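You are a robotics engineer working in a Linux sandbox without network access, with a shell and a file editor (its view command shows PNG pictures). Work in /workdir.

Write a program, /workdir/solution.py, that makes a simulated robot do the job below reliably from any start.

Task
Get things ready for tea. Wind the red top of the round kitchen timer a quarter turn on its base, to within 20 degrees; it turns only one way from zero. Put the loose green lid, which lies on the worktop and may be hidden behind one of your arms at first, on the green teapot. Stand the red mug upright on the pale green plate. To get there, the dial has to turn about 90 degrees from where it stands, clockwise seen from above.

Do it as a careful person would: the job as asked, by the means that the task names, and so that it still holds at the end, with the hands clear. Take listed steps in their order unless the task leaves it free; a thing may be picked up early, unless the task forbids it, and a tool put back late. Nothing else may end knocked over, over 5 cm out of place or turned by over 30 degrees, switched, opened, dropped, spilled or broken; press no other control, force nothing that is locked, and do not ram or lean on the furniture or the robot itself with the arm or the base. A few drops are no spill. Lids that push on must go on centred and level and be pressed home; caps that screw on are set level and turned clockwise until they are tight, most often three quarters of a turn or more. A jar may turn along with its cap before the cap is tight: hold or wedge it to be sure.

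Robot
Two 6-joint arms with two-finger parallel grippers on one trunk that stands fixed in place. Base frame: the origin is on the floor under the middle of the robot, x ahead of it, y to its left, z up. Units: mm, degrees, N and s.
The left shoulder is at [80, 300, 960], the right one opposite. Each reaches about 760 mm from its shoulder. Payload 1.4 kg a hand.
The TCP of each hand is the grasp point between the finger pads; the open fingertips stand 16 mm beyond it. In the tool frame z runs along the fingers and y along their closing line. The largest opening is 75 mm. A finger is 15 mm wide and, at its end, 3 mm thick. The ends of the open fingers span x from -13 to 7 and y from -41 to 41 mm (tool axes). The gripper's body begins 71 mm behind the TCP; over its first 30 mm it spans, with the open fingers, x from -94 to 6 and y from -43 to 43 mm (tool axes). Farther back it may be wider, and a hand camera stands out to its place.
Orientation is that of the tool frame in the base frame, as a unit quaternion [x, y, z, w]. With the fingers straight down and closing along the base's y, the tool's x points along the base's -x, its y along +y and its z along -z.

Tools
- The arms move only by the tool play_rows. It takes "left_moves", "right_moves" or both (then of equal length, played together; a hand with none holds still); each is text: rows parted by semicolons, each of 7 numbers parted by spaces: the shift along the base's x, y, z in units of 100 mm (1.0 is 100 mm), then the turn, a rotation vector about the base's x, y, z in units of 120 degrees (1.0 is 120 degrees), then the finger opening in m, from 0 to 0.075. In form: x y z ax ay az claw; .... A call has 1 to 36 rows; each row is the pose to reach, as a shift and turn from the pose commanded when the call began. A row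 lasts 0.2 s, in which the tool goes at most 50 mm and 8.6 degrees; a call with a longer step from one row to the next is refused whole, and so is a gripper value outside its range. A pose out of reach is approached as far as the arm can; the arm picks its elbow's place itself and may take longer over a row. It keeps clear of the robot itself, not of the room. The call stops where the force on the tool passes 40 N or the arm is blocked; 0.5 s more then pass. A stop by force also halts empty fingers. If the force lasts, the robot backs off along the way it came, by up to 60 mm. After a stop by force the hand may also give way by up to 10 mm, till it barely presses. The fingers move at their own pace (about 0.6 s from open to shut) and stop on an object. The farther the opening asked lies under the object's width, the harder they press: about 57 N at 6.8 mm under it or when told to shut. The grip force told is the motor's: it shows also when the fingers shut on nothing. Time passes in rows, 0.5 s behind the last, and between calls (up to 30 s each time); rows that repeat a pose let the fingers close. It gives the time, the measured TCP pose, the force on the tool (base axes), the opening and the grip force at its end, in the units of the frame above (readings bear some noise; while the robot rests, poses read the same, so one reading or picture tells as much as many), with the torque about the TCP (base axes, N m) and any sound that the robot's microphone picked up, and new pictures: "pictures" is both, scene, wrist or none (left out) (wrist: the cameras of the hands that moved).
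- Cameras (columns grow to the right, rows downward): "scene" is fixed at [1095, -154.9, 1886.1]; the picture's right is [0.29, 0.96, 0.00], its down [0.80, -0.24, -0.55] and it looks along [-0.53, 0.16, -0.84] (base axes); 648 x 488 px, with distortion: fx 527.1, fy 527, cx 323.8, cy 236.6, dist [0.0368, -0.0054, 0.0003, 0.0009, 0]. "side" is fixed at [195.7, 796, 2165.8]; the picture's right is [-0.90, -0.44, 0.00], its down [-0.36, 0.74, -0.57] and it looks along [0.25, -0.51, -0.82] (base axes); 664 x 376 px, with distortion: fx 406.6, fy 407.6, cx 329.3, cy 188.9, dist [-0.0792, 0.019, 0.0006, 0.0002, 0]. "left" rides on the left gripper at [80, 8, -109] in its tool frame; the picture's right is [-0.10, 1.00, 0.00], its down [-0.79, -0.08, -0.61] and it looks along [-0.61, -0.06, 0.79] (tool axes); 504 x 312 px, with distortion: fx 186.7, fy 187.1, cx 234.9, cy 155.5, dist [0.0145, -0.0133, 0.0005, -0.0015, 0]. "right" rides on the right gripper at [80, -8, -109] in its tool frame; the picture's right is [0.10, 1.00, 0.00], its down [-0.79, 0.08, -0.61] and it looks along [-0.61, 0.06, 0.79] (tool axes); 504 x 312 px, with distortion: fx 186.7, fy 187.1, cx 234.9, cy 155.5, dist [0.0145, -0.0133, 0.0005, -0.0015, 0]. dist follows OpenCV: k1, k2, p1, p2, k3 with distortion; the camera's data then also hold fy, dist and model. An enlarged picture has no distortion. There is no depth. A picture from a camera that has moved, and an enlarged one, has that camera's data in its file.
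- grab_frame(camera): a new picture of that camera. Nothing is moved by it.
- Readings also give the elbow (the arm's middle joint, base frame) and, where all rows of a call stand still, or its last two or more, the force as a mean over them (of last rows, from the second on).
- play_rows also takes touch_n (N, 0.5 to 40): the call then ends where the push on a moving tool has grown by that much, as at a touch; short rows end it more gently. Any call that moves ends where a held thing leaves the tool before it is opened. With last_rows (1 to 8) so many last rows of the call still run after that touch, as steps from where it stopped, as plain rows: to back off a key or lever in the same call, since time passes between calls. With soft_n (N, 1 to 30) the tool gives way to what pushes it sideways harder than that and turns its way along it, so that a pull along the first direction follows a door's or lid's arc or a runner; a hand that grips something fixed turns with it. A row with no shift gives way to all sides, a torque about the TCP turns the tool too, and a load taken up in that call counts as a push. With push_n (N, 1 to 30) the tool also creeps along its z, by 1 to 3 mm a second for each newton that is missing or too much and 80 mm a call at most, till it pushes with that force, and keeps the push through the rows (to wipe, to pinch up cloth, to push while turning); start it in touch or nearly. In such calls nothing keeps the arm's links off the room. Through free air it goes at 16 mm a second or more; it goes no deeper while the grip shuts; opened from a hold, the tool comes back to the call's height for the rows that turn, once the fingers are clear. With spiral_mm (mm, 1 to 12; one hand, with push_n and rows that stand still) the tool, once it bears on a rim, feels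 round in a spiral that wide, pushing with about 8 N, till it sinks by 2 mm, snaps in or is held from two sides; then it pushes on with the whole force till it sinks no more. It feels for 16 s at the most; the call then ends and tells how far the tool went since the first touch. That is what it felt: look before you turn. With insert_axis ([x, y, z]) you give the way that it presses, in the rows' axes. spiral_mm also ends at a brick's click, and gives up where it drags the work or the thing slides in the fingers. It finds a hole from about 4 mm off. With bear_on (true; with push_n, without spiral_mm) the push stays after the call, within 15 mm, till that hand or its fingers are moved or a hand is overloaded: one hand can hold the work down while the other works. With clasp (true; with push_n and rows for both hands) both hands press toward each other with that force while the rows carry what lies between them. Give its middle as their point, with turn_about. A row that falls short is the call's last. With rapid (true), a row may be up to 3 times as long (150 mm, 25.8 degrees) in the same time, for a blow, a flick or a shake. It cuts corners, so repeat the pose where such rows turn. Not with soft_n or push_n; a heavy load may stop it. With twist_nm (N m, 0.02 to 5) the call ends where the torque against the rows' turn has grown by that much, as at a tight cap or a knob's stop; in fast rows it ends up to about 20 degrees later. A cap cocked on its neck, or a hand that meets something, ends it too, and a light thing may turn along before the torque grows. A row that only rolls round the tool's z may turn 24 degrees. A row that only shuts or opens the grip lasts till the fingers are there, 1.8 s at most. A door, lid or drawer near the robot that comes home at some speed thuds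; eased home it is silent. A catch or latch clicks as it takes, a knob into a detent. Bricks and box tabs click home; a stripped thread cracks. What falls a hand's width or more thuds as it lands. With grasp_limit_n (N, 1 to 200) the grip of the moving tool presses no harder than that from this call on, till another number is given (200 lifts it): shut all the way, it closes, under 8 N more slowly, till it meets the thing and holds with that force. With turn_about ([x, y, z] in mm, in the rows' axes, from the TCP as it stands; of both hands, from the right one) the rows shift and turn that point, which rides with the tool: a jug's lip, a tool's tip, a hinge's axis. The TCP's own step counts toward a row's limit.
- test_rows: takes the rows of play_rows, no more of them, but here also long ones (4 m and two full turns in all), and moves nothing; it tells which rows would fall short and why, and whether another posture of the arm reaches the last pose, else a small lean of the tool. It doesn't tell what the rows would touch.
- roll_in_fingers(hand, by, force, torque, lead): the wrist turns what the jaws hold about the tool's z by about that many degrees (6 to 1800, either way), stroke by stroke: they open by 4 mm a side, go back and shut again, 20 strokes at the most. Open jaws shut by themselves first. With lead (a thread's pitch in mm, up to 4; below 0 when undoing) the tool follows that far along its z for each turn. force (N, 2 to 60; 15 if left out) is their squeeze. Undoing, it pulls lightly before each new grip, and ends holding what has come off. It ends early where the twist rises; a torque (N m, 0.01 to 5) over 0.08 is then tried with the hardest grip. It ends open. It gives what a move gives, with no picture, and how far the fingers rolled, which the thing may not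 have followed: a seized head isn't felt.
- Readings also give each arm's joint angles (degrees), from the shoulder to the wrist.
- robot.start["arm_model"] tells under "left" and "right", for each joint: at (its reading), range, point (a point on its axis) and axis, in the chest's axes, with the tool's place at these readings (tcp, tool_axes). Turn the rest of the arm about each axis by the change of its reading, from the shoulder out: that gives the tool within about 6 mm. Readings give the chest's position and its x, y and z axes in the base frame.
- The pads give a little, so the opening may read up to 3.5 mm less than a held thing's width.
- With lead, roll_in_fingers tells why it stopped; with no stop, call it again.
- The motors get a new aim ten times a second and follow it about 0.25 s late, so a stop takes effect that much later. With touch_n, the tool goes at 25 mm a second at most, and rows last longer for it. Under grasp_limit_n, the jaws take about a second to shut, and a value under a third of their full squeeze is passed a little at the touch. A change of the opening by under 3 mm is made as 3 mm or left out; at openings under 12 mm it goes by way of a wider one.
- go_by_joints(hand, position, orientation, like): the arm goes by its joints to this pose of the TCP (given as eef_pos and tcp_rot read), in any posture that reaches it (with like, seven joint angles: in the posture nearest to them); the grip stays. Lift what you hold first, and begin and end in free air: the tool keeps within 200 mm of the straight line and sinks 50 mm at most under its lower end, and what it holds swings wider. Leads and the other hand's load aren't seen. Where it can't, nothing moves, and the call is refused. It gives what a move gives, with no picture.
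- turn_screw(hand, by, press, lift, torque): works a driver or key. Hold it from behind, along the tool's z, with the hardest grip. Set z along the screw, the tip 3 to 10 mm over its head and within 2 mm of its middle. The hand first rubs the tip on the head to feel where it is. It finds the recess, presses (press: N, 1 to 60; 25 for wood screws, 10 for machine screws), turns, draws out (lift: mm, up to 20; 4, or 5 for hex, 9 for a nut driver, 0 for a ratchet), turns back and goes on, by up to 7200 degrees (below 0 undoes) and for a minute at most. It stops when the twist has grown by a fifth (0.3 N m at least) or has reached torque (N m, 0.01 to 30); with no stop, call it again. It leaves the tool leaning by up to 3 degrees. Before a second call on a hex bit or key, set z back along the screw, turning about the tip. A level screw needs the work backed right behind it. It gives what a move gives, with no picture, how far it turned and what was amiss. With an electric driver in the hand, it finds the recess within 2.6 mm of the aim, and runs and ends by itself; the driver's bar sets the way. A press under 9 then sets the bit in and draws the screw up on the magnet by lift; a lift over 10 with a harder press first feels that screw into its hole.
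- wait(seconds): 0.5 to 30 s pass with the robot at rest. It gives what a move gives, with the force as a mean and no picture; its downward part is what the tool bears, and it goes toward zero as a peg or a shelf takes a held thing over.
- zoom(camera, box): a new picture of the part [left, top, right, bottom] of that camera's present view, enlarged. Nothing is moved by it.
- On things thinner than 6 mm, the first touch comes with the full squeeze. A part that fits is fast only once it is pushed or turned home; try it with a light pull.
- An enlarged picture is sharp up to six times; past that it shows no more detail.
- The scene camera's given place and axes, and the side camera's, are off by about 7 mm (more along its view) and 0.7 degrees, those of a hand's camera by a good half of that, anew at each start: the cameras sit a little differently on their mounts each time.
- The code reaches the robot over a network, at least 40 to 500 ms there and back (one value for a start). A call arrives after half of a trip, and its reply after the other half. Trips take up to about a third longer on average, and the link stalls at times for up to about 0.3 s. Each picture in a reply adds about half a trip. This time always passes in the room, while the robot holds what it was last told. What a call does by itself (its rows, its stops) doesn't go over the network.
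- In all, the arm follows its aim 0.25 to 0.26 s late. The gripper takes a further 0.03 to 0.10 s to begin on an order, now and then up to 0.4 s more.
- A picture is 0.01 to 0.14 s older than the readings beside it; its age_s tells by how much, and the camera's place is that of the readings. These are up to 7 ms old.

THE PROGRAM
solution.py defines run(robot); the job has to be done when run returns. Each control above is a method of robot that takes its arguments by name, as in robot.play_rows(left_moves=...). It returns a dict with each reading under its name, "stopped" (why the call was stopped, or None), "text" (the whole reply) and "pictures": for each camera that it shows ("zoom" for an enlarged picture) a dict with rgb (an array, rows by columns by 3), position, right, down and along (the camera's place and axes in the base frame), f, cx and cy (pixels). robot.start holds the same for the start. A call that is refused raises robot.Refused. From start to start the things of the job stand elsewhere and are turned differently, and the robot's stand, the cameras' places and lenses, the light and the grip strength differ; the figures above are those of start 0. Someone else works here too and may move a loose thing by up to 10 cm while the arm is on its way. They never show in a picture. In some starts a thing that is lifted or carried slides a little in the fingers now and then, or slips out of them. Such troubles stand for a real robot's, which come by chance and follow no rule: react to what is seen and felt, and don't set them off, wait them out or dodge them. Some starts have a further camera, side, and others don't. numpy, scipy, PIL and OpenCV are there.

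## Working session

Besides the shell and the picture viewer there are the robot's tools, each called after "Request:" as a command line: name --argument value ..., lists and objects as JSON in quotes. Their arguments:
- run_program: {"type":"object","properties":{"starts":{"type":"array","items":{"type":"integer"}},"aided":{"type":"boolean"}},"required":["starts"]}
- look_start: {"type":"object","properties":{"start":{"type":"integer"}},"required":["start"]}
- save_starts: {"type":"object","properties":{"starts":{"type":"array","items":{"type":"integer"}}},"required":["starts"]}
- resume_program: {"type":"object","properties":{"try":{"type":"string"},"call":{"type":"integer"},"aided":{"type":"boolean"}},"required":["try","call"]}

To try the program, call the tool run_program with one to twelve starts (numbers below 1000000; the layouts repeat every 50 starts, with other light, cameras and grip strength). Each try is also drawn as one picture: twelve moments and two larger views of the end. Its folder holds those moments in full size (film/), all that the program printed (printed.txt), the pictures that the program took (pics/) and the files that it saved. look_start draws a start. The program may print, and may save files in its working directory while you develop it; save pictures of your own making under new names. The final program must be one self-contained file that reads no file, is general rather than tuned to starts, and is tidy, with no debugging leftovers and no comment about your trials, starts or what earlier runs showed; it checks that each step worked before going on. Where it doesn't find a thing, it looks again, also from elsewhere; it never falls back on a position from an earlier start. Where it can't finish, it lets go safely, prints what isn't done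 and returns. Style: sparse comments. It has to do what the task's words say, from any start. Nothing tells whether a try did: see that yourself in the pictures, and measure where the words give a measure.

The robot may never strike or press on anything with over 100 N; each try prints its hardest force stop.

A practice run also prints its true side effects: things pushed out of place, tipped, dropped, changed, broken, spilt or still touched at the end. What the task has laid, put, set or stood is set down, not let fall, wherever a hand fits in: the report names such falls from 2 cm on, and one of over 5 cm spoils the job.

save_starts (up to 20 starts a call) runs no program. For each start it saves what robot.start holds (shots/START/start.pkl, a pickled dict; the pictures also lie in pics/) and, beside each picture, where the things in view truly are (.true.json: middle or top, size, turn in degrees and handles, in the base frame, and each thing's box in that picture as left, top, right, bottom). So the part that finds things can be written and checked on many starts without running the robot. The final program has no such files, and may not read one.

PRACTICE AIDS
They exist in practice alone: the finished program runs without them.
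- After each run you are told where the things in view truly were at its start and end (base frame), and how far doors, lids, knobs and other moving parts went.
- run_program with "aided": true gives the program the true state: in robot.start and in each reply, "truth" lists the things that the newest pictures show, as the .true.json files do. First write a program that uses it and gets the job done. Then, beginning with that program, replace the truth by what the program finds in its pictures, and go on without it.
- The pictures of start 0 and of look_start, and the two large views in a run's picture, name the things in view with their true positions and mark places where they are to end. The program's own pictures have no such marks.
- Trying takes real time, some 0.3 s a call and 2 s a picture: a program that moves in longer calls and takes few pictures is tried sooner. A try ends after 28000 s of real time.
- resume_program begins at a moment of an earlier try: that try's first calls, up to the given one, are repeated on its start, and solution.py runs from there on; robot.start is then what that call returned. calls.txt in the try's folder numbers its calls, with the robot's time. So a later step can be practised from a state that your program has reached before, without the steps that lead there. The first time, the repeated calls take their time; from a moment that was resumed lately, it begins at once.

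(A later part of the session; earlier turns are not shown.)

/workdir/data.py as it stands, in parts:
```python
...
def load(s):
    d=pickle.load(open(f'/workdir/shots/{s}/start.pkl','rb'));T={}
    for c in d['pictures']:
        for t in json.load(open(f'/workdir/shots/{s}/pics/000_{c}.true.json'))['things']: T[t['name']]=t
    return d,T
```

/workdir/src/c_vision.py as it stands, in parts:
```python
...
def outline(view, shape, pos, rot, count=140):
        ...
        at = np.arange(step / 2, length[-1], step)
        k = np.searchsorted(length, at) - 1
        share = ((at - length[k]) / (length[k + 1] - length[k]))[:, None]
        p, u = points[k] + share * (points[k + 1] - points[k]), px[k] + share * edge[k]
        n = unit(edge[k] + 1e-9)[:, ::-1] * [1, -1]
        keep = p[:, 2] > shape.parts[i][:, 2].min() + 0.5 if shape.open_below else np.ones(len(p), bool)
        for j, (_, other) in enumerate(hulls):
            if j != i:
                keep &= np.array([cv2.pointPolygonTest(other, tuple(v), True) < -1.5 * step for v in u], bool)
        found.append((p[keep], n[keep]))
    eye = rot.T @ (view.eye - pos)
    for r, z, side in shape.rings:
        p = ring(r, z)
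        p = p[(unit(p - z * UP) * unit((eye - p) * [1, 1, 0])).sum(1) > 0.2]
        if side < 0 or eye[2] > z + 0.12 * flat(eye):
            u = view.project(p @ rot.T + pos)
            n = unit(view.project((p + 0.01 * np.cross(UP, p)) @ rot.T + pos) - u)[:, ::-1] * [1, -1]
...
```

```bash
cd /workdir && cat dbg.py t4.py data.py mont.py kin0.py lib0.py lib1.py; cat exp6.py
```

```text
import pickle,glob
exec(''.join(open(f).read() for f in sorted(glob.glob('/workdir/src/[a-c]_*.py'))))
from data import *
from mont import mont
np.set_printoptions(precision=2,suppress=True,linewidth=200)
def draw(view,shape,fit,img=None,col=(0,255,255),z=1):
    img=cv2.resize(view.rgb[:,:,::-1].copy(),None,fx=z,fy=z) if img is None else img
    p,n=outline(view,shape,fit.pos,fit.rot)
    for u in view.project(p@fit.rot.T+fit.pos): cv2.circle(img,tuple(np.round(((u+.5)*z-.5)*8).astype(int)),8,col,-1,cv2.LINE_AA,3)
    return img
def grid(c,view,lat,vert,dep):
    a=unit((c-view.eye)*[1,1,0]);b=np.cross(UP,a)
    g=np.stack(np.meshgrid(np.arange(-lat,lat+1,3.),np.arange(-vert,vert+1,3.),np.arange(-dep,dep+1,10.)),-1).reshape(-1,3)
    return c+g@np.array([b,UP,a])
from dbg import *
log={n:(p,s,T) for n,p,s,T in pickle.load(open('runs/011_start0/log.pkl','rb'))}
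ims=[];fits={}
for n,k in [('w_timer','timer'),('w_mug0','mug'),('w_mug','mug'),('w_plate0','plate'),('w_pot0','pot'),('w_pot','pot'),('w_lid0','lid'),('w_lid1','lid'),('w_lid3','lid'),
  ('scene_dial','timer'),('scene_teapotlid','lid'),('scene_teapot','pot'),('scene_mug','mug'),('scene_sideplate','plate'),('side_dial','timer'),('side_teapotlid','lid'),('side_teapot','pot'),('side_mug','mug'),('side_sideplate','plate')]:
    p,s,T=log[n];v=View(p);c=places(T)[k][0];sh=SHAPES[k]
    if n=='w_lid3': c=np.array([659,-387,931.])
    g=grid(c,v,24,24 if n[0]=='w' else 0,20);sc=scan(v,sh,g);c0=g[sc.argmax()]
    f=fit_outline(v,sh,c0,np.eye(3),[20,20,20,5,5] if n[0]=='w' else [20,20,.01,.01,.01],[6,4,3,2,2,1.5])
    print(n,'scan %.2f'%sc.max(),c0-c,'fit',f.pos-c,turn_of(f.rot),'%.2f'%f.support,np.sqrt(np.diag(f.cov)))
    ims.append(draw(v,sh,f,z=2));fits[n]=(k,p,f.pos,f.rot)
pickle.dump(fits,open('fits.pkl','wb'))
mont(ims[:9],3,660)
import pickle,json,numpy as np
def uv(yaw): return np.array([np.cos(np.radians(yaw)),np.sin(np.radians(yaw)),0])
def places(T):
    o={}
    for k,n,off in [('timer','kitchen timer',0),('lid','teapot lid',0),('pot','teapot',3),('mug','mug',-19),('plate','side plate',0)]:
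        if n in T:
            t=T[n];c=np.array(t['centre'])+off*uv(t['yaw']);c[2]=t['foot_top_z'][0];o[k]=(c,t['yaw'])
    return o
def load(s):
    d=pickle.load(open(f'/workdir/shots/{s}/start.pkl','rb'));T={}
    for c in d['pictures']:
        for t in json.load(open(f'/workdir/shots/{s}/pics/000_{c}.true.json'))['things']: T[t['name']]=t
    return d,T
import sys,cv2,numpy as np,os
def mont(files,cols=3,w=600,out='/workdir/m0.png',lab=True):
    ims=[]
    for f in files:
        i=cv2.imread(f) if isinstance(f,str) else f
        if i is None: print('missing',f);continue
        i=cv2.resize(i,(w,int(w*i.shape[0]/i.shape[1])),interpolation=cv2.INTER_AREA if w<i.shape[1] else cv2.INTER_CUBIC)
        if isinstance(f,str) and lab: cv2.putText(i,os.path.basename(f)[:-4],(4,16),0,0.5,(0,255,255),1)
        ims.append(i)
    rows=[]
    for k in range(0,len(ims),cols):
        r=ims[k:k+cols];H=max(i.shape[0] for i in r)
        r=[cv2.copyMakeBorder(i,0,H-i.shape[0],0,0,0) for i in r]+[np.zeros((H,w,3),np.uint8)]*(cols-len(r))
        rows.append(np.hstack(r))
    cv2.imwrite(out,np.vstack(rows))
if __name__=='__main__': mont(sys.argv[3:],int(sys.argv[1]),int(sys.argv[2]))
import numpy as np, pickle
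from scipy.spatial.transform import Rotation as Rot
class Arm:
    def __init__(s,m,chest):
        idx=[0,1,3,4,5,6]
        s.at=np.array(m['at'])[idx]; s.rng=np.array(m['range'])[idx]
        s.pt=np.array(m['point'])[idx]+chest; s.ax=np.array(m['axis'])[idx]
        s.ax/=np.linalg.norm(s.ax,axis=1)[:,None]
        s.tcp=np.array(m['tcp'])+chest; s.R=np.array(m['tool_axes']).T
    def fk(s,q):
        R=np.eye(3);t=np.zeros(3);P=[];A=[]
        for i in range(6):
            P.append(R@s.pt[i]+t);A.append(R@s.ax[i])
            Ri=Rot.from_rotvec(s.ax[i]*np.radians(q[i]-s.at[i])).as_matrix()
            t=t+R@(s.pt[i]-Ri@s.pt[i]);R=R@Ri
        return R@s.tcp+t,R@s.R,np.array(P),np.array(A)
    def ik(s,p,R,q=None):
        q=s.at.copy() if q is None else q.copy()
        for _ in range(60):
            p0,R0,P,A=s.fk(q)
            e=np.r_[p-p0,200*Rot.from_matrix(R@R0.T).as_rotvec()]
            if np.linalg.norm(e)<.05:break
            J=np.vstack([np.cross(A,p0-P).T,200*A.T])
            d=np.degrees(J.T@np.linalg.solve(J@J.T+25*np.eye(6),e))
            q+=d*min(1,20/np.abs(d).max())
        return q,np.linalg.norm(e),np.minimum(q-s.rng[:,0],s.rng[:,1]-q).min()
DOWN=np.diag([-1.,1,-1])
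def ori(yaw,pitch): return Rot.from_euler('z',yaw,degrees=True).as_matrix()@Rot.from_euler('y',-pitch,degrees=True).as_matrix()@DOWN
import numpy as np, cv2, pickle
from scipy.spatial.transform import Rotation as Rot
DOWN=np.diag([-1.,1,-1])
def ori(yaw,pitch): return Rot.from_euler('z',yaw,degrees=True).as_matrix()@Rot.from_euler('y',-pitch,degrees=True).as_matrix()@DOWN
def project(p,X):
    d=np.asarray(X,float)-p['position']
    x=d@p['right']/(d@p['along']);y=d@p['down']/(d@p['along'])
    if 'dist' in p:
        k1,k2,p1,p2,k3=p['dist'];r2=x*x+y*y;k=1+k1*r2+k2*r2*r2
        x,y=x*k+2*p1*x*y+p2*(r2+2*x*x),y*k+p1*(r2+2*y*y)+2*p2*x*y
    return np.stack([p['f']*x+p['cx'],p.get('fy',p['f'])*y+p['cy']],-1)
class B:
    def __init__(s,robot):
        s.r=robot;s.s=robot.start;s.w={'left':.075,'right':.075};s.pics=dict(robot.start['pictures']);s.log=[]
        s.T={t['name']:t for t in robot.start.get('truth',[])}
    def upd(s,r):
        if 'left_eef_pos' in r: s.s=r
        for c,p in r['pictures'].items(): s.pics[c]=p
        for t in r.get('truth',[]): s.T[t['name']]=t
        return r
    def pose(s,h): return np.array(s.s[h+'_eef_pos']),Rot.from_quat(s.s[h+'_tcp_rot']).as_matrix()
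    def move(s,h,p,R,w=None,step=30,astep=6,quiet=False,**k):
        p0,R0=s.pose(h);d=np.array(p)-p0;a=np.degrees(Rot.from_matrix(R@R0.T).as_rotvec())
        if w is not None:s.w[h]=w
        n=int(max(1,np.ceil(np.linalg.norm(d)/step),np.ceil(np.linalg.norm(a)/astep)))
        rows=';'.join(' '.join(f'{v:.5f}' for v in [*(d*i/n/100),*(a*i/n/120),s.w[h]]) for i in range(1,n+1))
        r=s.upd(s.r.play_rows(**{h+'_moves':rows},**k))
        p1,R1=s.pose(h)
        if not quiet: print(h,'to',np.round(p,1),'err',np.round(p1-p,1),np.round(np.degrees(Rot.from_matrix(R1@R.T).as_rotvec()),1),'F',r[h+'_force'],r[h+'_torque'],'w',r[h+'_gripper_width'],r[h+'_finger_force'],r['stopped'],[(k,v) for k,v in r.items() if 'reach' in k or 'sound' in k])
        return r
    def zoom(s,cam,X,size,name=None):
        p=s.pics[cam];u=project(p,X);h=size*p['f']/np.linalg.norm(np.array(X)-p['position'])/2
        H,W=p['rgb'].shape[:2]
        box=[max(0,u[0]-h),max(0,u[1]-h*H/W),min(W,u[0]+h),min(H,u[1]+h*H/W)]
        z=s.r.zoom(camera=cam,box=[int(v) for v in box])['pictures']['zoom']
        if name: cv2.imwrite(name+'.png',z['rgb'][:,:,::-1])
        return z
    def shot(s,cam,name):
        r=s.upd(s.r.grab_frame(camera=cam));p=r['pictures'][cam]
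        cv2.imwrite(name+'.png',p['rgb'][:,:,::-1])
        s.log.append((name,p,{k:v for k,v in s.s.items() if k not in('pictures','arm_model')},dict(s.T)))
        pickle.dump(s.log,open('log.pkl','wb'))
        return p
def radial(h,X): return np.degrees(np.arctan2(X[1]-(300 if h=='left' else -300),X[0]-60))
def wz(b,h,name):
    z=b.r.zoom(camera=h,box=[160,40,330,170])['pictures']['zoom'];cv2.imwrite(name+'.png',z['rgb'][:,:,::-1]);return z
np.set_printoptions(precision=2,suppress=True,linewidth=200)
LAG=np.array([.17,.52,.45,.45,.3,.24]);KP=np.array([80,80,80,10,10,10.])
class H:
    def __init__(s,b,h):
        s.b=b;s.h=h;s.a=a=Arm(b.r.start['arm_model'][h],np.array(b.r.start['chest position']));u,_,v=np.linalg.svd(a.R);a.R=u@v
        s.C=list(b.pose(h));s.w=.075
    def q(s): return s.a.ik(*s.b.pose(s.h),np.array(s.b.s[s.h+'_joint angles'])[[0,1,3,4,5,6]])[0]
    def play(s,poses,**k):
        C=s.C
        rows=';'.join(' '.join(f'{v:.6f}' for v in [*((p-C[0])/100),*(np.degrees(Rot.from_matrix(R@C[1].T).as_rotvec())/120),s.w]) for p,R in poses)
        r=s.b.upd(s.b.r.play_rows(**{s.h+'_moves':rows},**k));C[:]=poses[-1]
        if r['stopped']: print(r['stopped']);C[:]=s.b.pose(s.h)
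        for k in r:
            if 'reach' in k or 'sound' in k or 'heard' in k: print(k,r[k]);
        return r
    def line(s,p,R,n=None):
        C=s.C;d=Rot.from_matrix(R@C[1].T).as_rotvec()
        n=n or int(max(1,np.ceil(np.linalg.norm(p-C[0])/30),np.ceil(np.degrees(np.linalg.norm(d))/6)))
        return [(C[0]+(p-C[0])*i/n,Rot.from_rotvec(d*i/n).as_matrix()@C[1]) for i in range(1,n+1)]
    def go(s,p,R,n=None,dither=False,**k):
        p=np.array(p,float);poses=s.line(p,R,n)
        if dither:
            qt=s.a.ik(p,R,s.q())[0];L=np.array([.2,.7,-.6,.55,.35,.35])
            poses+=[s.a.fk(qt+L*m*(-1)**j)[:2] for j,m in enumerate([1.8,1.55,1.3,1.05,.8,.55,0])]
        return s.play(poses,**k)
    def loaded(s,q,F,T=np.zeros(3)):
        p,R,P,A=s.a.fk(q)
        return q+np.degrees((np.cross(A,p-P)/1000@F+A@T)/KP)
def snap(b,cam,X,size,name):
    p=b.shot(cam,name+'_full');z=b.zoom(cam,X,size,name)
    b.log.append((name,z,{k:v for k,v in b.s.items() if k not in('pictures','arm_model')},dict(b.T)));pickle.dump(b.log,open('log.pkl','wb'))
def zbox(b,cam,box,name):
    z=b.r.zoom(camera=cam,box=box)['pictures']['zoom'];cv2.imwrite(name+'.png',z['rgb'][:,:,::-1])
    b.log.append((name,z,{k:v for k,v in b.s.items() if k not in('pictures','arm_model')},dict(b.T)));pickle.dump(b.log,open('log.pkl','wb'))
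def uv(yaw): return np.array([np.cos(np.radians(yaw)),np.sin(np.radians(yaw)),0])
def run(robot):
    b=B(robot);L=H(b,'left');Rr=H(b,'right')
    for n,sz in [('dial',130),('teapot lid',160),('teapot',340),('mug',220),('side plate',300)]:
        for cam in ['scene','side']: snap(b,cam,b.T[n]['centre'],sz,f'{cam}_{n.replace(" ","")}')
    for A in (L,Rr):
        zbox(b,A.h,[150,100,320,205],A.h+'_fing')
        A.go(A.C[0]+[-30,0,90],A.C[1]);A.go([400,A.C[0][1],1090],ori(0,50))
        zbox(b,A.h,[150,100,320,205],A.h+'_fing2')
    c=np.array(b.T['dial']['centre']);y=radial('left',c)
    L.go(c-uv(y)*50+[0,0,60],ori(y,50));L.go(c-uv(y)*50+[0,0,-5],ori(y,50));snap(b,'left',c-[0,0,18],170,'w_timer')
    L.go(c-uv(y)*50+[0,0,90],ori(y,50))
    c=np.array(b.T['mug']['centre'])+[0,19,0];y=radial('left',c)
    L.go(c-uv(y)*90+[0,0,90],ori(y,50));snap(b,'left',c,230,'w_mug0');L.go(c-uv(y)*90+[0,0,0],ori(y,50));snap(b,'left',c,230,'w_mug')
    L.go(c-uv(y)*90+[0,0,90],ori(y,50))
    c=np.array(b.T['side plate']['centre']);y=radial('left',c)
    L.go(c-uv(y)*120+[0,0,120],ori(y,50));snap(b,'left',c,280,'w_plate0');L.go(c-uv(y)*130+[0,0,10],ori(y,50));snap(b,'left',c,280,'w_plate')
    L.go([400,300,1090],ori(0,50))
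    c=np.array(b.T['teapot']['centre'])
    Rr.go([560,-330,1090],ori(50,50));snap(b,'right',c,330,'w_pot0');Rr.go([530,-290,970],ori(50,50));snap(b,'right',c,330,'w_pot')
    Rr.go([530,-330,1050],ori(0,50))
    c=np.array(b.T['teapot lid']['handles'][0]);y=radial('right',c);R=ori(y,50)
    Rr.go(c+[0,0,50],R);snap(b,'right',c-[0,0,20],150,'w_lid0')
    Rr.go(c+[0,2,-10],R,6,dither=True);snap(b,'right',c-[0,0,20],150,'w_lid1')
    Rr.w=0;r=Rr.play([tuple(Rr.C)],grasp_limit_n=30);print(r['right_gripper_width'],r['right_finger_force']);zbox(b,'right',[150,75,320,180],'w_lid2')
    Rr.go(c+[0,0,40],R,4);zbox(b,'right',[150,75,320,180],'w_lid3');b.shot('right','w_lid3f');print(b.T['teapot lid'],b.pose('right')[0])
    Rr.go(c+[0,0,150],R,4);
    c=np.array([599,-164,1085.]);y=radial('right',c);R=ori(y,50)
    Rr.go(c,R);zbox(b,'right',[130,30,340,160],'w_lid4');b.shot('right','w_lid4f');print(b.T['teapot lid'],b.pose('right')[0])
    for k in range(7):
        c[2]-=8;r=Rr.go(c,R,2,pictures='wrist');print(b.T['teapot lid'],b.pose('right')[0],r['right_force'])
    zbox(b,'right',[130,30,340,160],'w_lid5');snap(b,'scene',c,200,'s_lid5')
    Rr.w=.075;Rr.play([tuple(Rr.C)]);Rr.go(c+[-20,0,50],R,pictures='wrist');print(b.T['teapot lid']);snap(b,'right',c,200,'w_lid6')
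```

```bash
cd /workdir && python3 mont.py 3 660 runs/011_start0/w_timer.png runs/011_start0/w_mug0.png runs/011_start0/w_mug.png runs/011_start0/w_plate0.png runs/011_start0/w_pot0.png runs/011_start0/w_pot.png runs/011_start0/w_lid0.png runs/011_start0/w_lid1.png runs/011_start0/w_lid3.png runs/011_start0/w_lid4.png runs/011_start0/w_lid5.png runs/011_start0/left_fing2.png; ls runs/011_start0; cat shots/0/pics/000_scene.true.json
```

```text
calls.txt
film
film.png
left_fing.png
left_fing2.png
log.pkl
pics
printed.txt
right_fing.png
right_fing2.png
s_lid5.png
s_lid5_full.png
scene_dial.png
scene_dial_full.png
scene_mug.png
scene_mug_full.png
scene_sideplate.png
scene_sideplate_full.png
scene_teapot.png
scene_teapot_full.png
scene_teapotlid.png
scene_teapotlid_full.png
side_dial.png
side_dial_full.png
side_mug.png
side_mug_full.png
side_sideplate.png
side_sideplate_full.png
side_teapot.png
side_teapot_full.png
side_teapotlid.png
side_teapotlid_full.png
solution.py
w_lid0.png
w_lid0_full.png
w_lid1.png
w_lid1_full.png
w_lid2.png
w_lid3.png
w_lid3f.png
w_lid4.png
w_lid4f.png
w_lid5.png
w_lid6.png
w_lid6_full.png
w_mug.png
w_mug0.png
w_mug0_full.png
w_mug_full.png
w_plate.png
w_plate0.png
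w_plate0_full.png
w_plate_full.png
w_pot.png
w_pot0.png
w_pot0_full.png
w_pot_full.png
w_timer.png
w_timer_full.png
{"time_s": 0.0, "things": [{"name": "dial", "centre": [573.0, 76.0, 948.0], "moves": "turns", "axis": [0.0, 0.0, -1.0], "pivot": [573.0, 76.0, 939.0], "now": 0.0, "shut_open": [0.0, 355.0], "box": [345, 243, 375, 272]}, {"name": "teapot lid", "centre": [663.0, -386.0, 920.0], "size": [86.0, 86.0, 40.0], "yaw": -42.0, "tilt": 0, "foot_top_z": [900.0, 940.0], "handles": [[663.0, -386.0, 936.0]], "box": [124, 344, 170, 388]}, {"name": "teapot", "centre": [596.0, -163.0, 959.0], "size": [253.0, 140.0, 119.0], "yaw": -17.0, "tilt": 0, "foot_top_z": [900.0, 1019.0], "handles": [[711.0, -199.0, 968.0]], "box": [214, 227, 286, 353]}, {"name": "mug", "centre": [669.0, 229.0, 947.0], "size": [116.0, 78.0, 95.0], "yaw": -91.0, "tilt": 0, "foot_top_z": [900.0, 995.0], "handles": [[668.0, 176.0, 955.0]], "box": [419, 246, 479, 301]}, {"name": "side plate", "centre": [624.0, 443.0, 910.0], "size": [200.0, 197.0, 20.0], "yaw": -79.0, "tilt": 0, "foot_top_z": [900.0, 920.0], "box": [479, 205, 573, 282]}, {"name": "kitchen timer", "centre": [573.0, 76.0, 917.0], "size": [62.0, 62.0, 34.0], "yaw": -14.0, "tilt": 0, "foot_top_z": [900.0, 934.0], "box": [344, 261, 374, 280]}, {"name": "sponge", "centre": [825.0, -207.0, 914.0], "corners": [[864.0, -245.0, 901.0], [845.0, -157.0, 926.0], [786.0, -169.0, 901.0], [805.0, -257.0, 926.0]], "top_z": 929.0, "box": [226, 390, 287, 449]}]}
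```

View /workdir/m0.png

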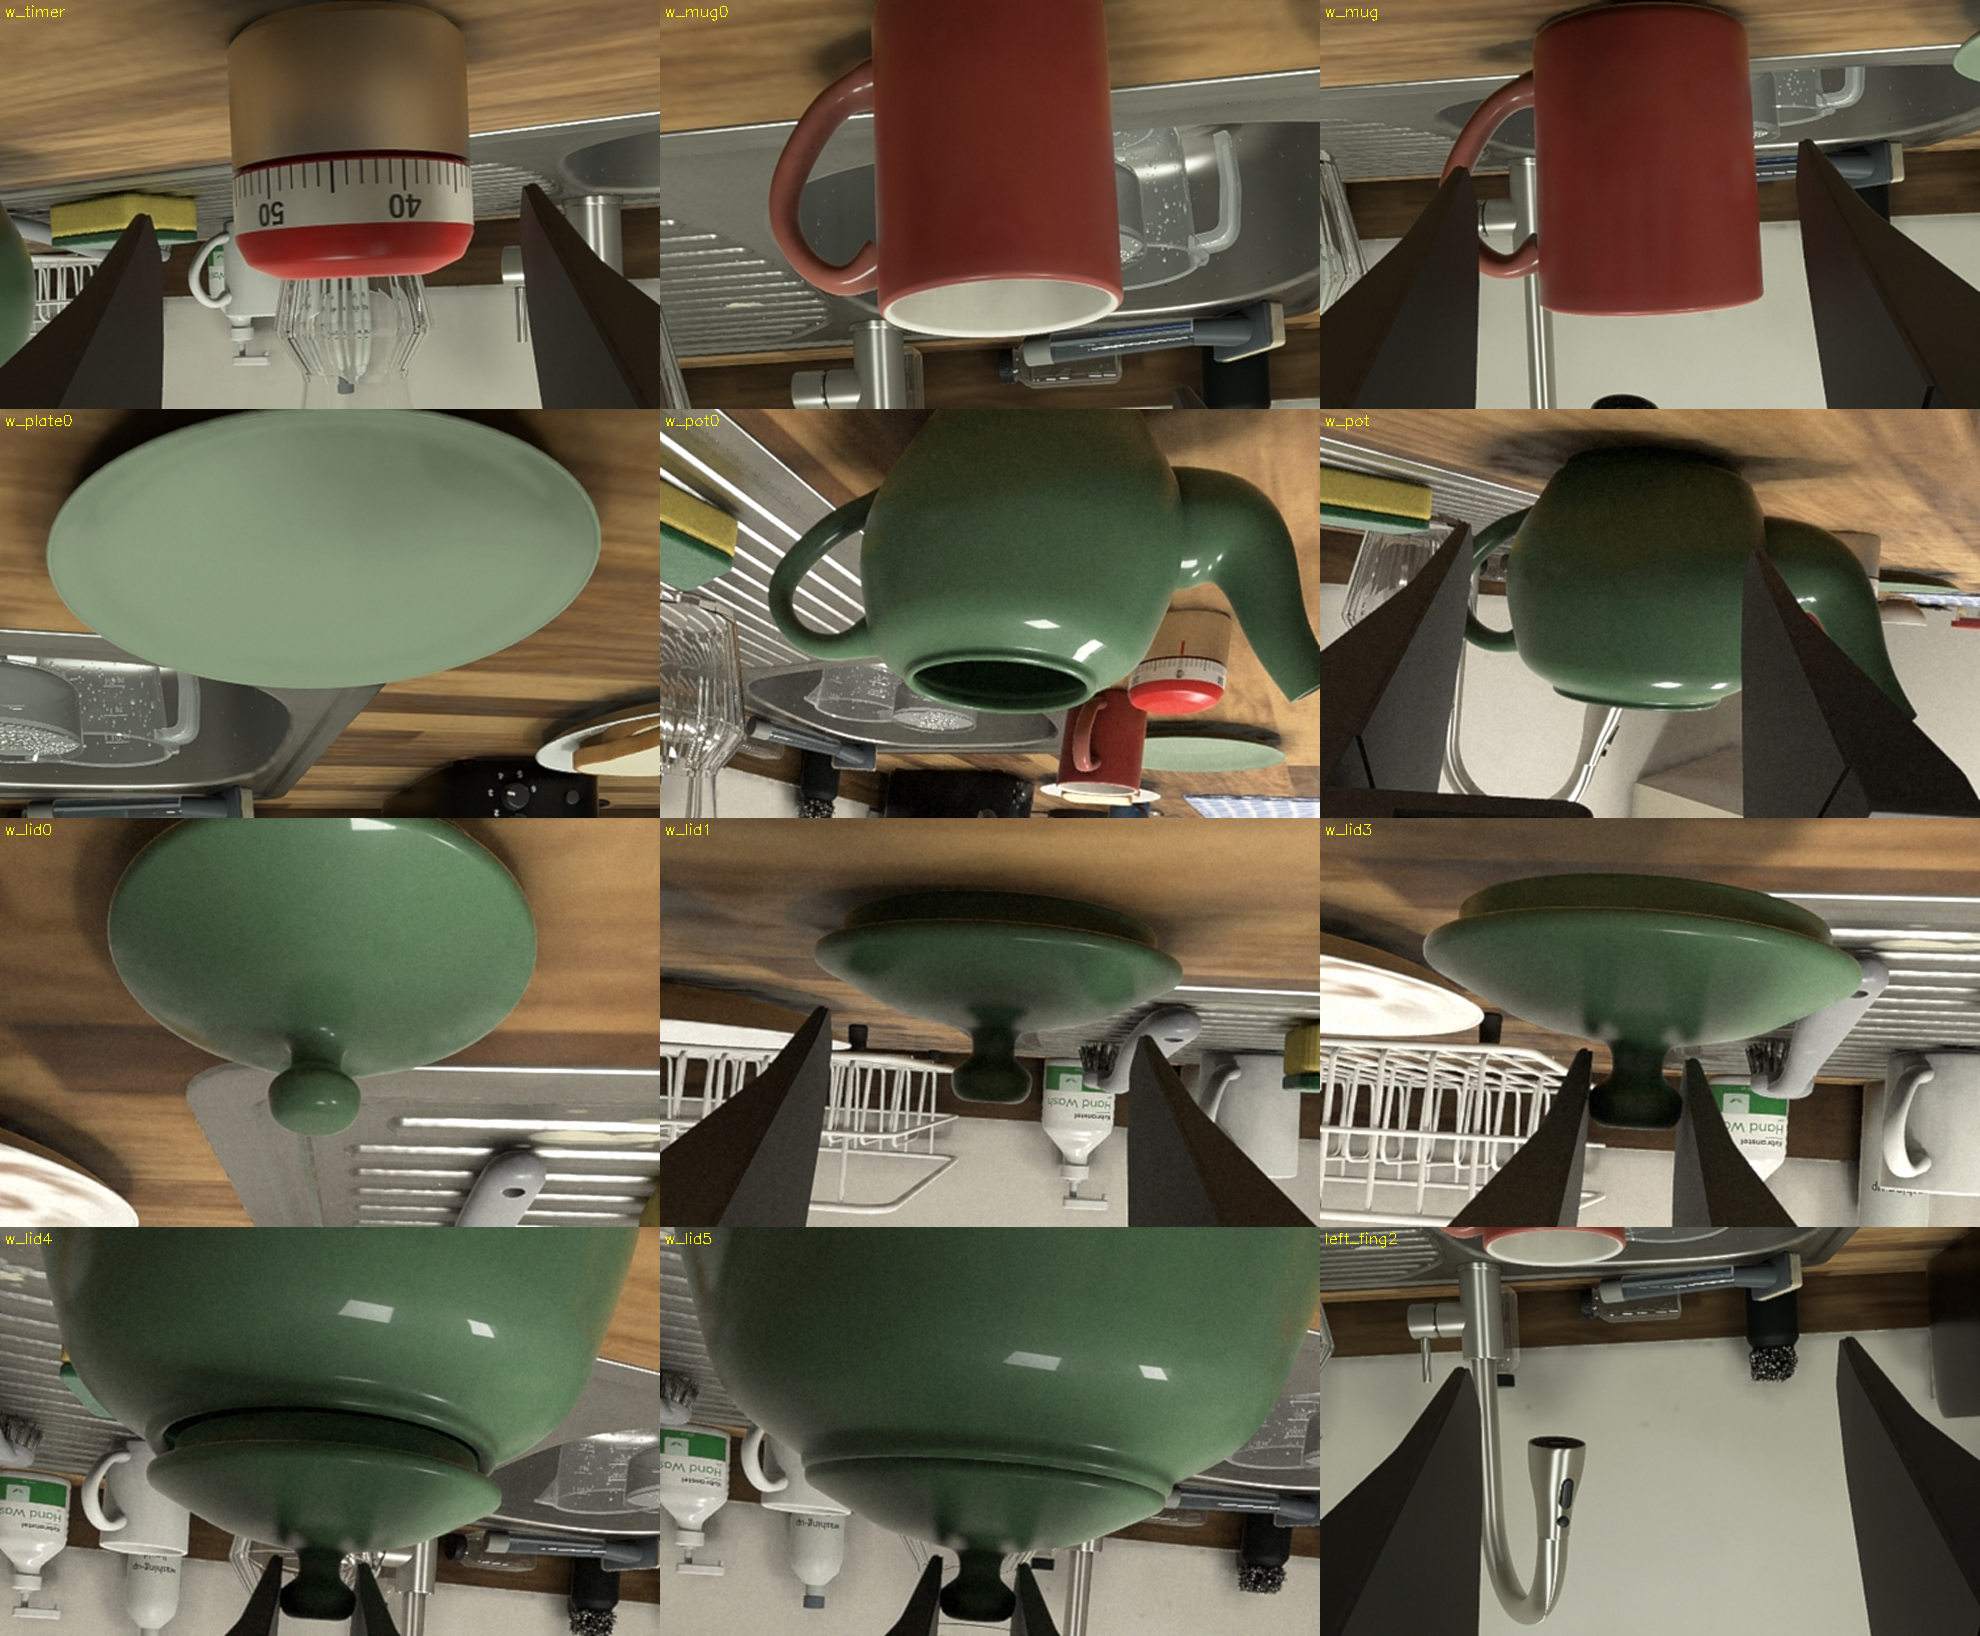

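```bash
cd /workdir && python3 - <<'E'
import re
s=open('src/c_vision.py').read()
s=s.replace("< -1.5 * step for v in u], bool)","< -0.02 * np.ptp(px) for v in u], bool)")
open('src/c_vision.py','w').write(s)
E
python3 t4.py; python3 - <<'E'
import pickle
d=pickle.load(open('/workdir/shots/0/start.pkl','rb'))
print(d['arm_model']['left']); print({k:v for k,v in d['pictures']['left'].items() if k!='rgb'})
E
```

```text
w_timer scan 1.00 [ 11.62   1.03 -15.  ] fit [ 11.5    2.79 -14.6 ] [2.59 0.79 0.  ] 1.00 [1.92 0.94 0.2  0.51 0.55]
w_mug0 scan 0.72 [  9.94  -1.06 -18.  ] fit [  5.03   2.93 -15.48] [1.46 1.42 0.  ] 0.76 [1.21 0.26 0.43 0.45 0.4 ]
w_mug scan 0.95 [  9.95  -1.04 -12.  ] fit [  7.3   -0.87 -14.62] [1.51 1.59 0.  ] 0.84 [0.71 0.19 0.52 0.42 1.16]
w_plate0 scan 1.00 [ 11.08  -3.62 -24.  ] fit [  0.48  -1.21 -16.22] [1.47 2.82 0.  ] 0.99 [0.49 0.21 0.33 0.13 0.14]
w_pot0 scan 0.71 [  0.19  21.93 -24.  ] fit [-11.34  11.3  -27.73] [0.84 4.5  0.  ] 0.42 [0.89 1.86 0.85 2.05 2.02]
w_pot scan 0.68 [20.51 -1.83 -9.  ] fit [ 25.97  10.21 -11.55] [4.56 1.96 0.  ] 0.32 [1.15 1.64 1.12 1.38 2.39]
w_lid0 scan 0.80 [  9.66  -3.95 -15.  ] fit [  7.99  -3.62 -10.38] [-1.22  2.67  0.  ] 0.79 [1.08 0.31 0.96 0.74 1.19]
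w_lid1 scan 0.60 [ 20.21   0.7  -12.  ] fit [11.91  3.   -7.58] [1.27 1.83 0.  ] 0.33 [3.5  0.98 0.76 1.44 2.47]
w_lid3 scan 0.75 [ 19.85  -2.42 -12.  ] fit [ 7.91 -2.21 -6.64] [-0.65  5.79  0.  ] 0.48 [2.3  0.7  0.52 0.83 1.81]
scene_dial scan 1.00 [2.43 5.49 0.  ] fit [ 3.13  5.55 -0.  ] [0. 0. 0.] 0.67 [0.29 0.33 0.01 0.01 0.01]
scene_teapotlid scan 0.93 [ 3.16 15.3   0.  ] fit [-1.32 12.   -0.  ] [0. 0. 0.] 0.47 [0.34 0.43 0.01 0.01 0.01]
scene_teapot scan 0.88 [-0.16  9.    0.  ] fit [ 2.01  8.04 -0.  ] [0. 0. 0.] 0.20 [0.59 0.79 0.01 0.01 0.01]
scene_mug scan 0.40 [0. 0. 0.] fit [0.77 2.13 0.  ] [0. 0. 0.] 0.41 [0.31 0.32 0.01 0.01 0.01]
scene_sideplate scan 0.95 [-3.83  9.71  0.  ] fit [-0.12  2.74 -0.  ] [-0.  0.  0.] 0.42 [0.24 0.32 0.01 0.01 0.01]
side_dial scan 1.00 [ -5.99 -14.43   0.  ] fit [ -6.45 -11.4   -0.  ] [0. 0. 0.] 0.78 [0.31 0.27 0.01 0.01 0.01]
side_teapotlid scan 1.00 [-13.06 -15.92   0.  ] fit [-10.33 -14.73  -0.  ] [0. 0. 0.] 1.00 [0.28 0.35 0.01 0.01 0.01]
side_teapot scan 0.83 [ -4.43 -12.7    0.  ] fit [ -7.97 -13.91  -0.  ] [0. 0. 0.] 0.22 [0.66 0.89 0.01 0.01 0.01]
side_mug scan 0.50 [ -2.54 -15.41   0.  ] fit [ -3.36 -13.77   0.  ] [-0.  0.  0.] 0.48 [0.26 0.32 0.01 0.01 0.01]
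side_sideplate scan 1.00 [-1.91 -2.32  0.  ] fit [ -2.21 -10.39   0.  ] [-0. -0.  0.] 0.84 [0.19 0.24 0.01 0.01 0.01]
{'at': [-0.18, 26.66, 0.0, 92.49, 61.84, 89.93, -0.33], 'range': [[-148.0, 173.0], [-88.0, 118.0], [0.0, 0.0], [2.0, 175.0], [-88.0, 88.0], [2.0, 178.0], [-118.0, 118.0]], 'point': [[60.0, 300.0, -40.9], [80.0, 300.0, 0.0], [80.0, 300.0, 0.0], [198.5, 300.4, 235.9], [441.7, 301.1, 169.0], [479.9, 301.3, 94.3], [439.8, 301.1, 59.7]], 'axis': [[0.0, 0.0, -1.0], [-0.0031, 1.0, 0.0], [0.0, 0.0, 0.0], [-0.0031, 1.0, 0.0], [-0.0031, 1.0, 0.0], [0.9998, 0.0031, -0.0173], [0.0173, 0.0013, 0.9999]], 'slides': [False, False, False, False, False, False, False], 'tcp': [393.5, 301.1, -70.5], 'tool_axes': [[-0.9998, 0.0026, 0.0173], [0.0026, 1.0, -0.0013], [-0.0173, -0.0013, -0.9999]]}
{'position': array([ 314.9,  308.4, 1000.1]), 'right': array([ 0.0999,  0.995 , -0.0036]), 'down': array([ 0.7965, -0.0778,  0.5997]), 'along': array([ 0.5965, -0.0628, -0.8002]), 'f': 186.7, 'cx': 234.9, 'cy': 155.5, 'fy': 187.1, 'dist': array([ 0.0145, -0.0133,  0.0005, -0.0015,  0.    ]), 'model': 'radial', 'age_s': 0.038}
```

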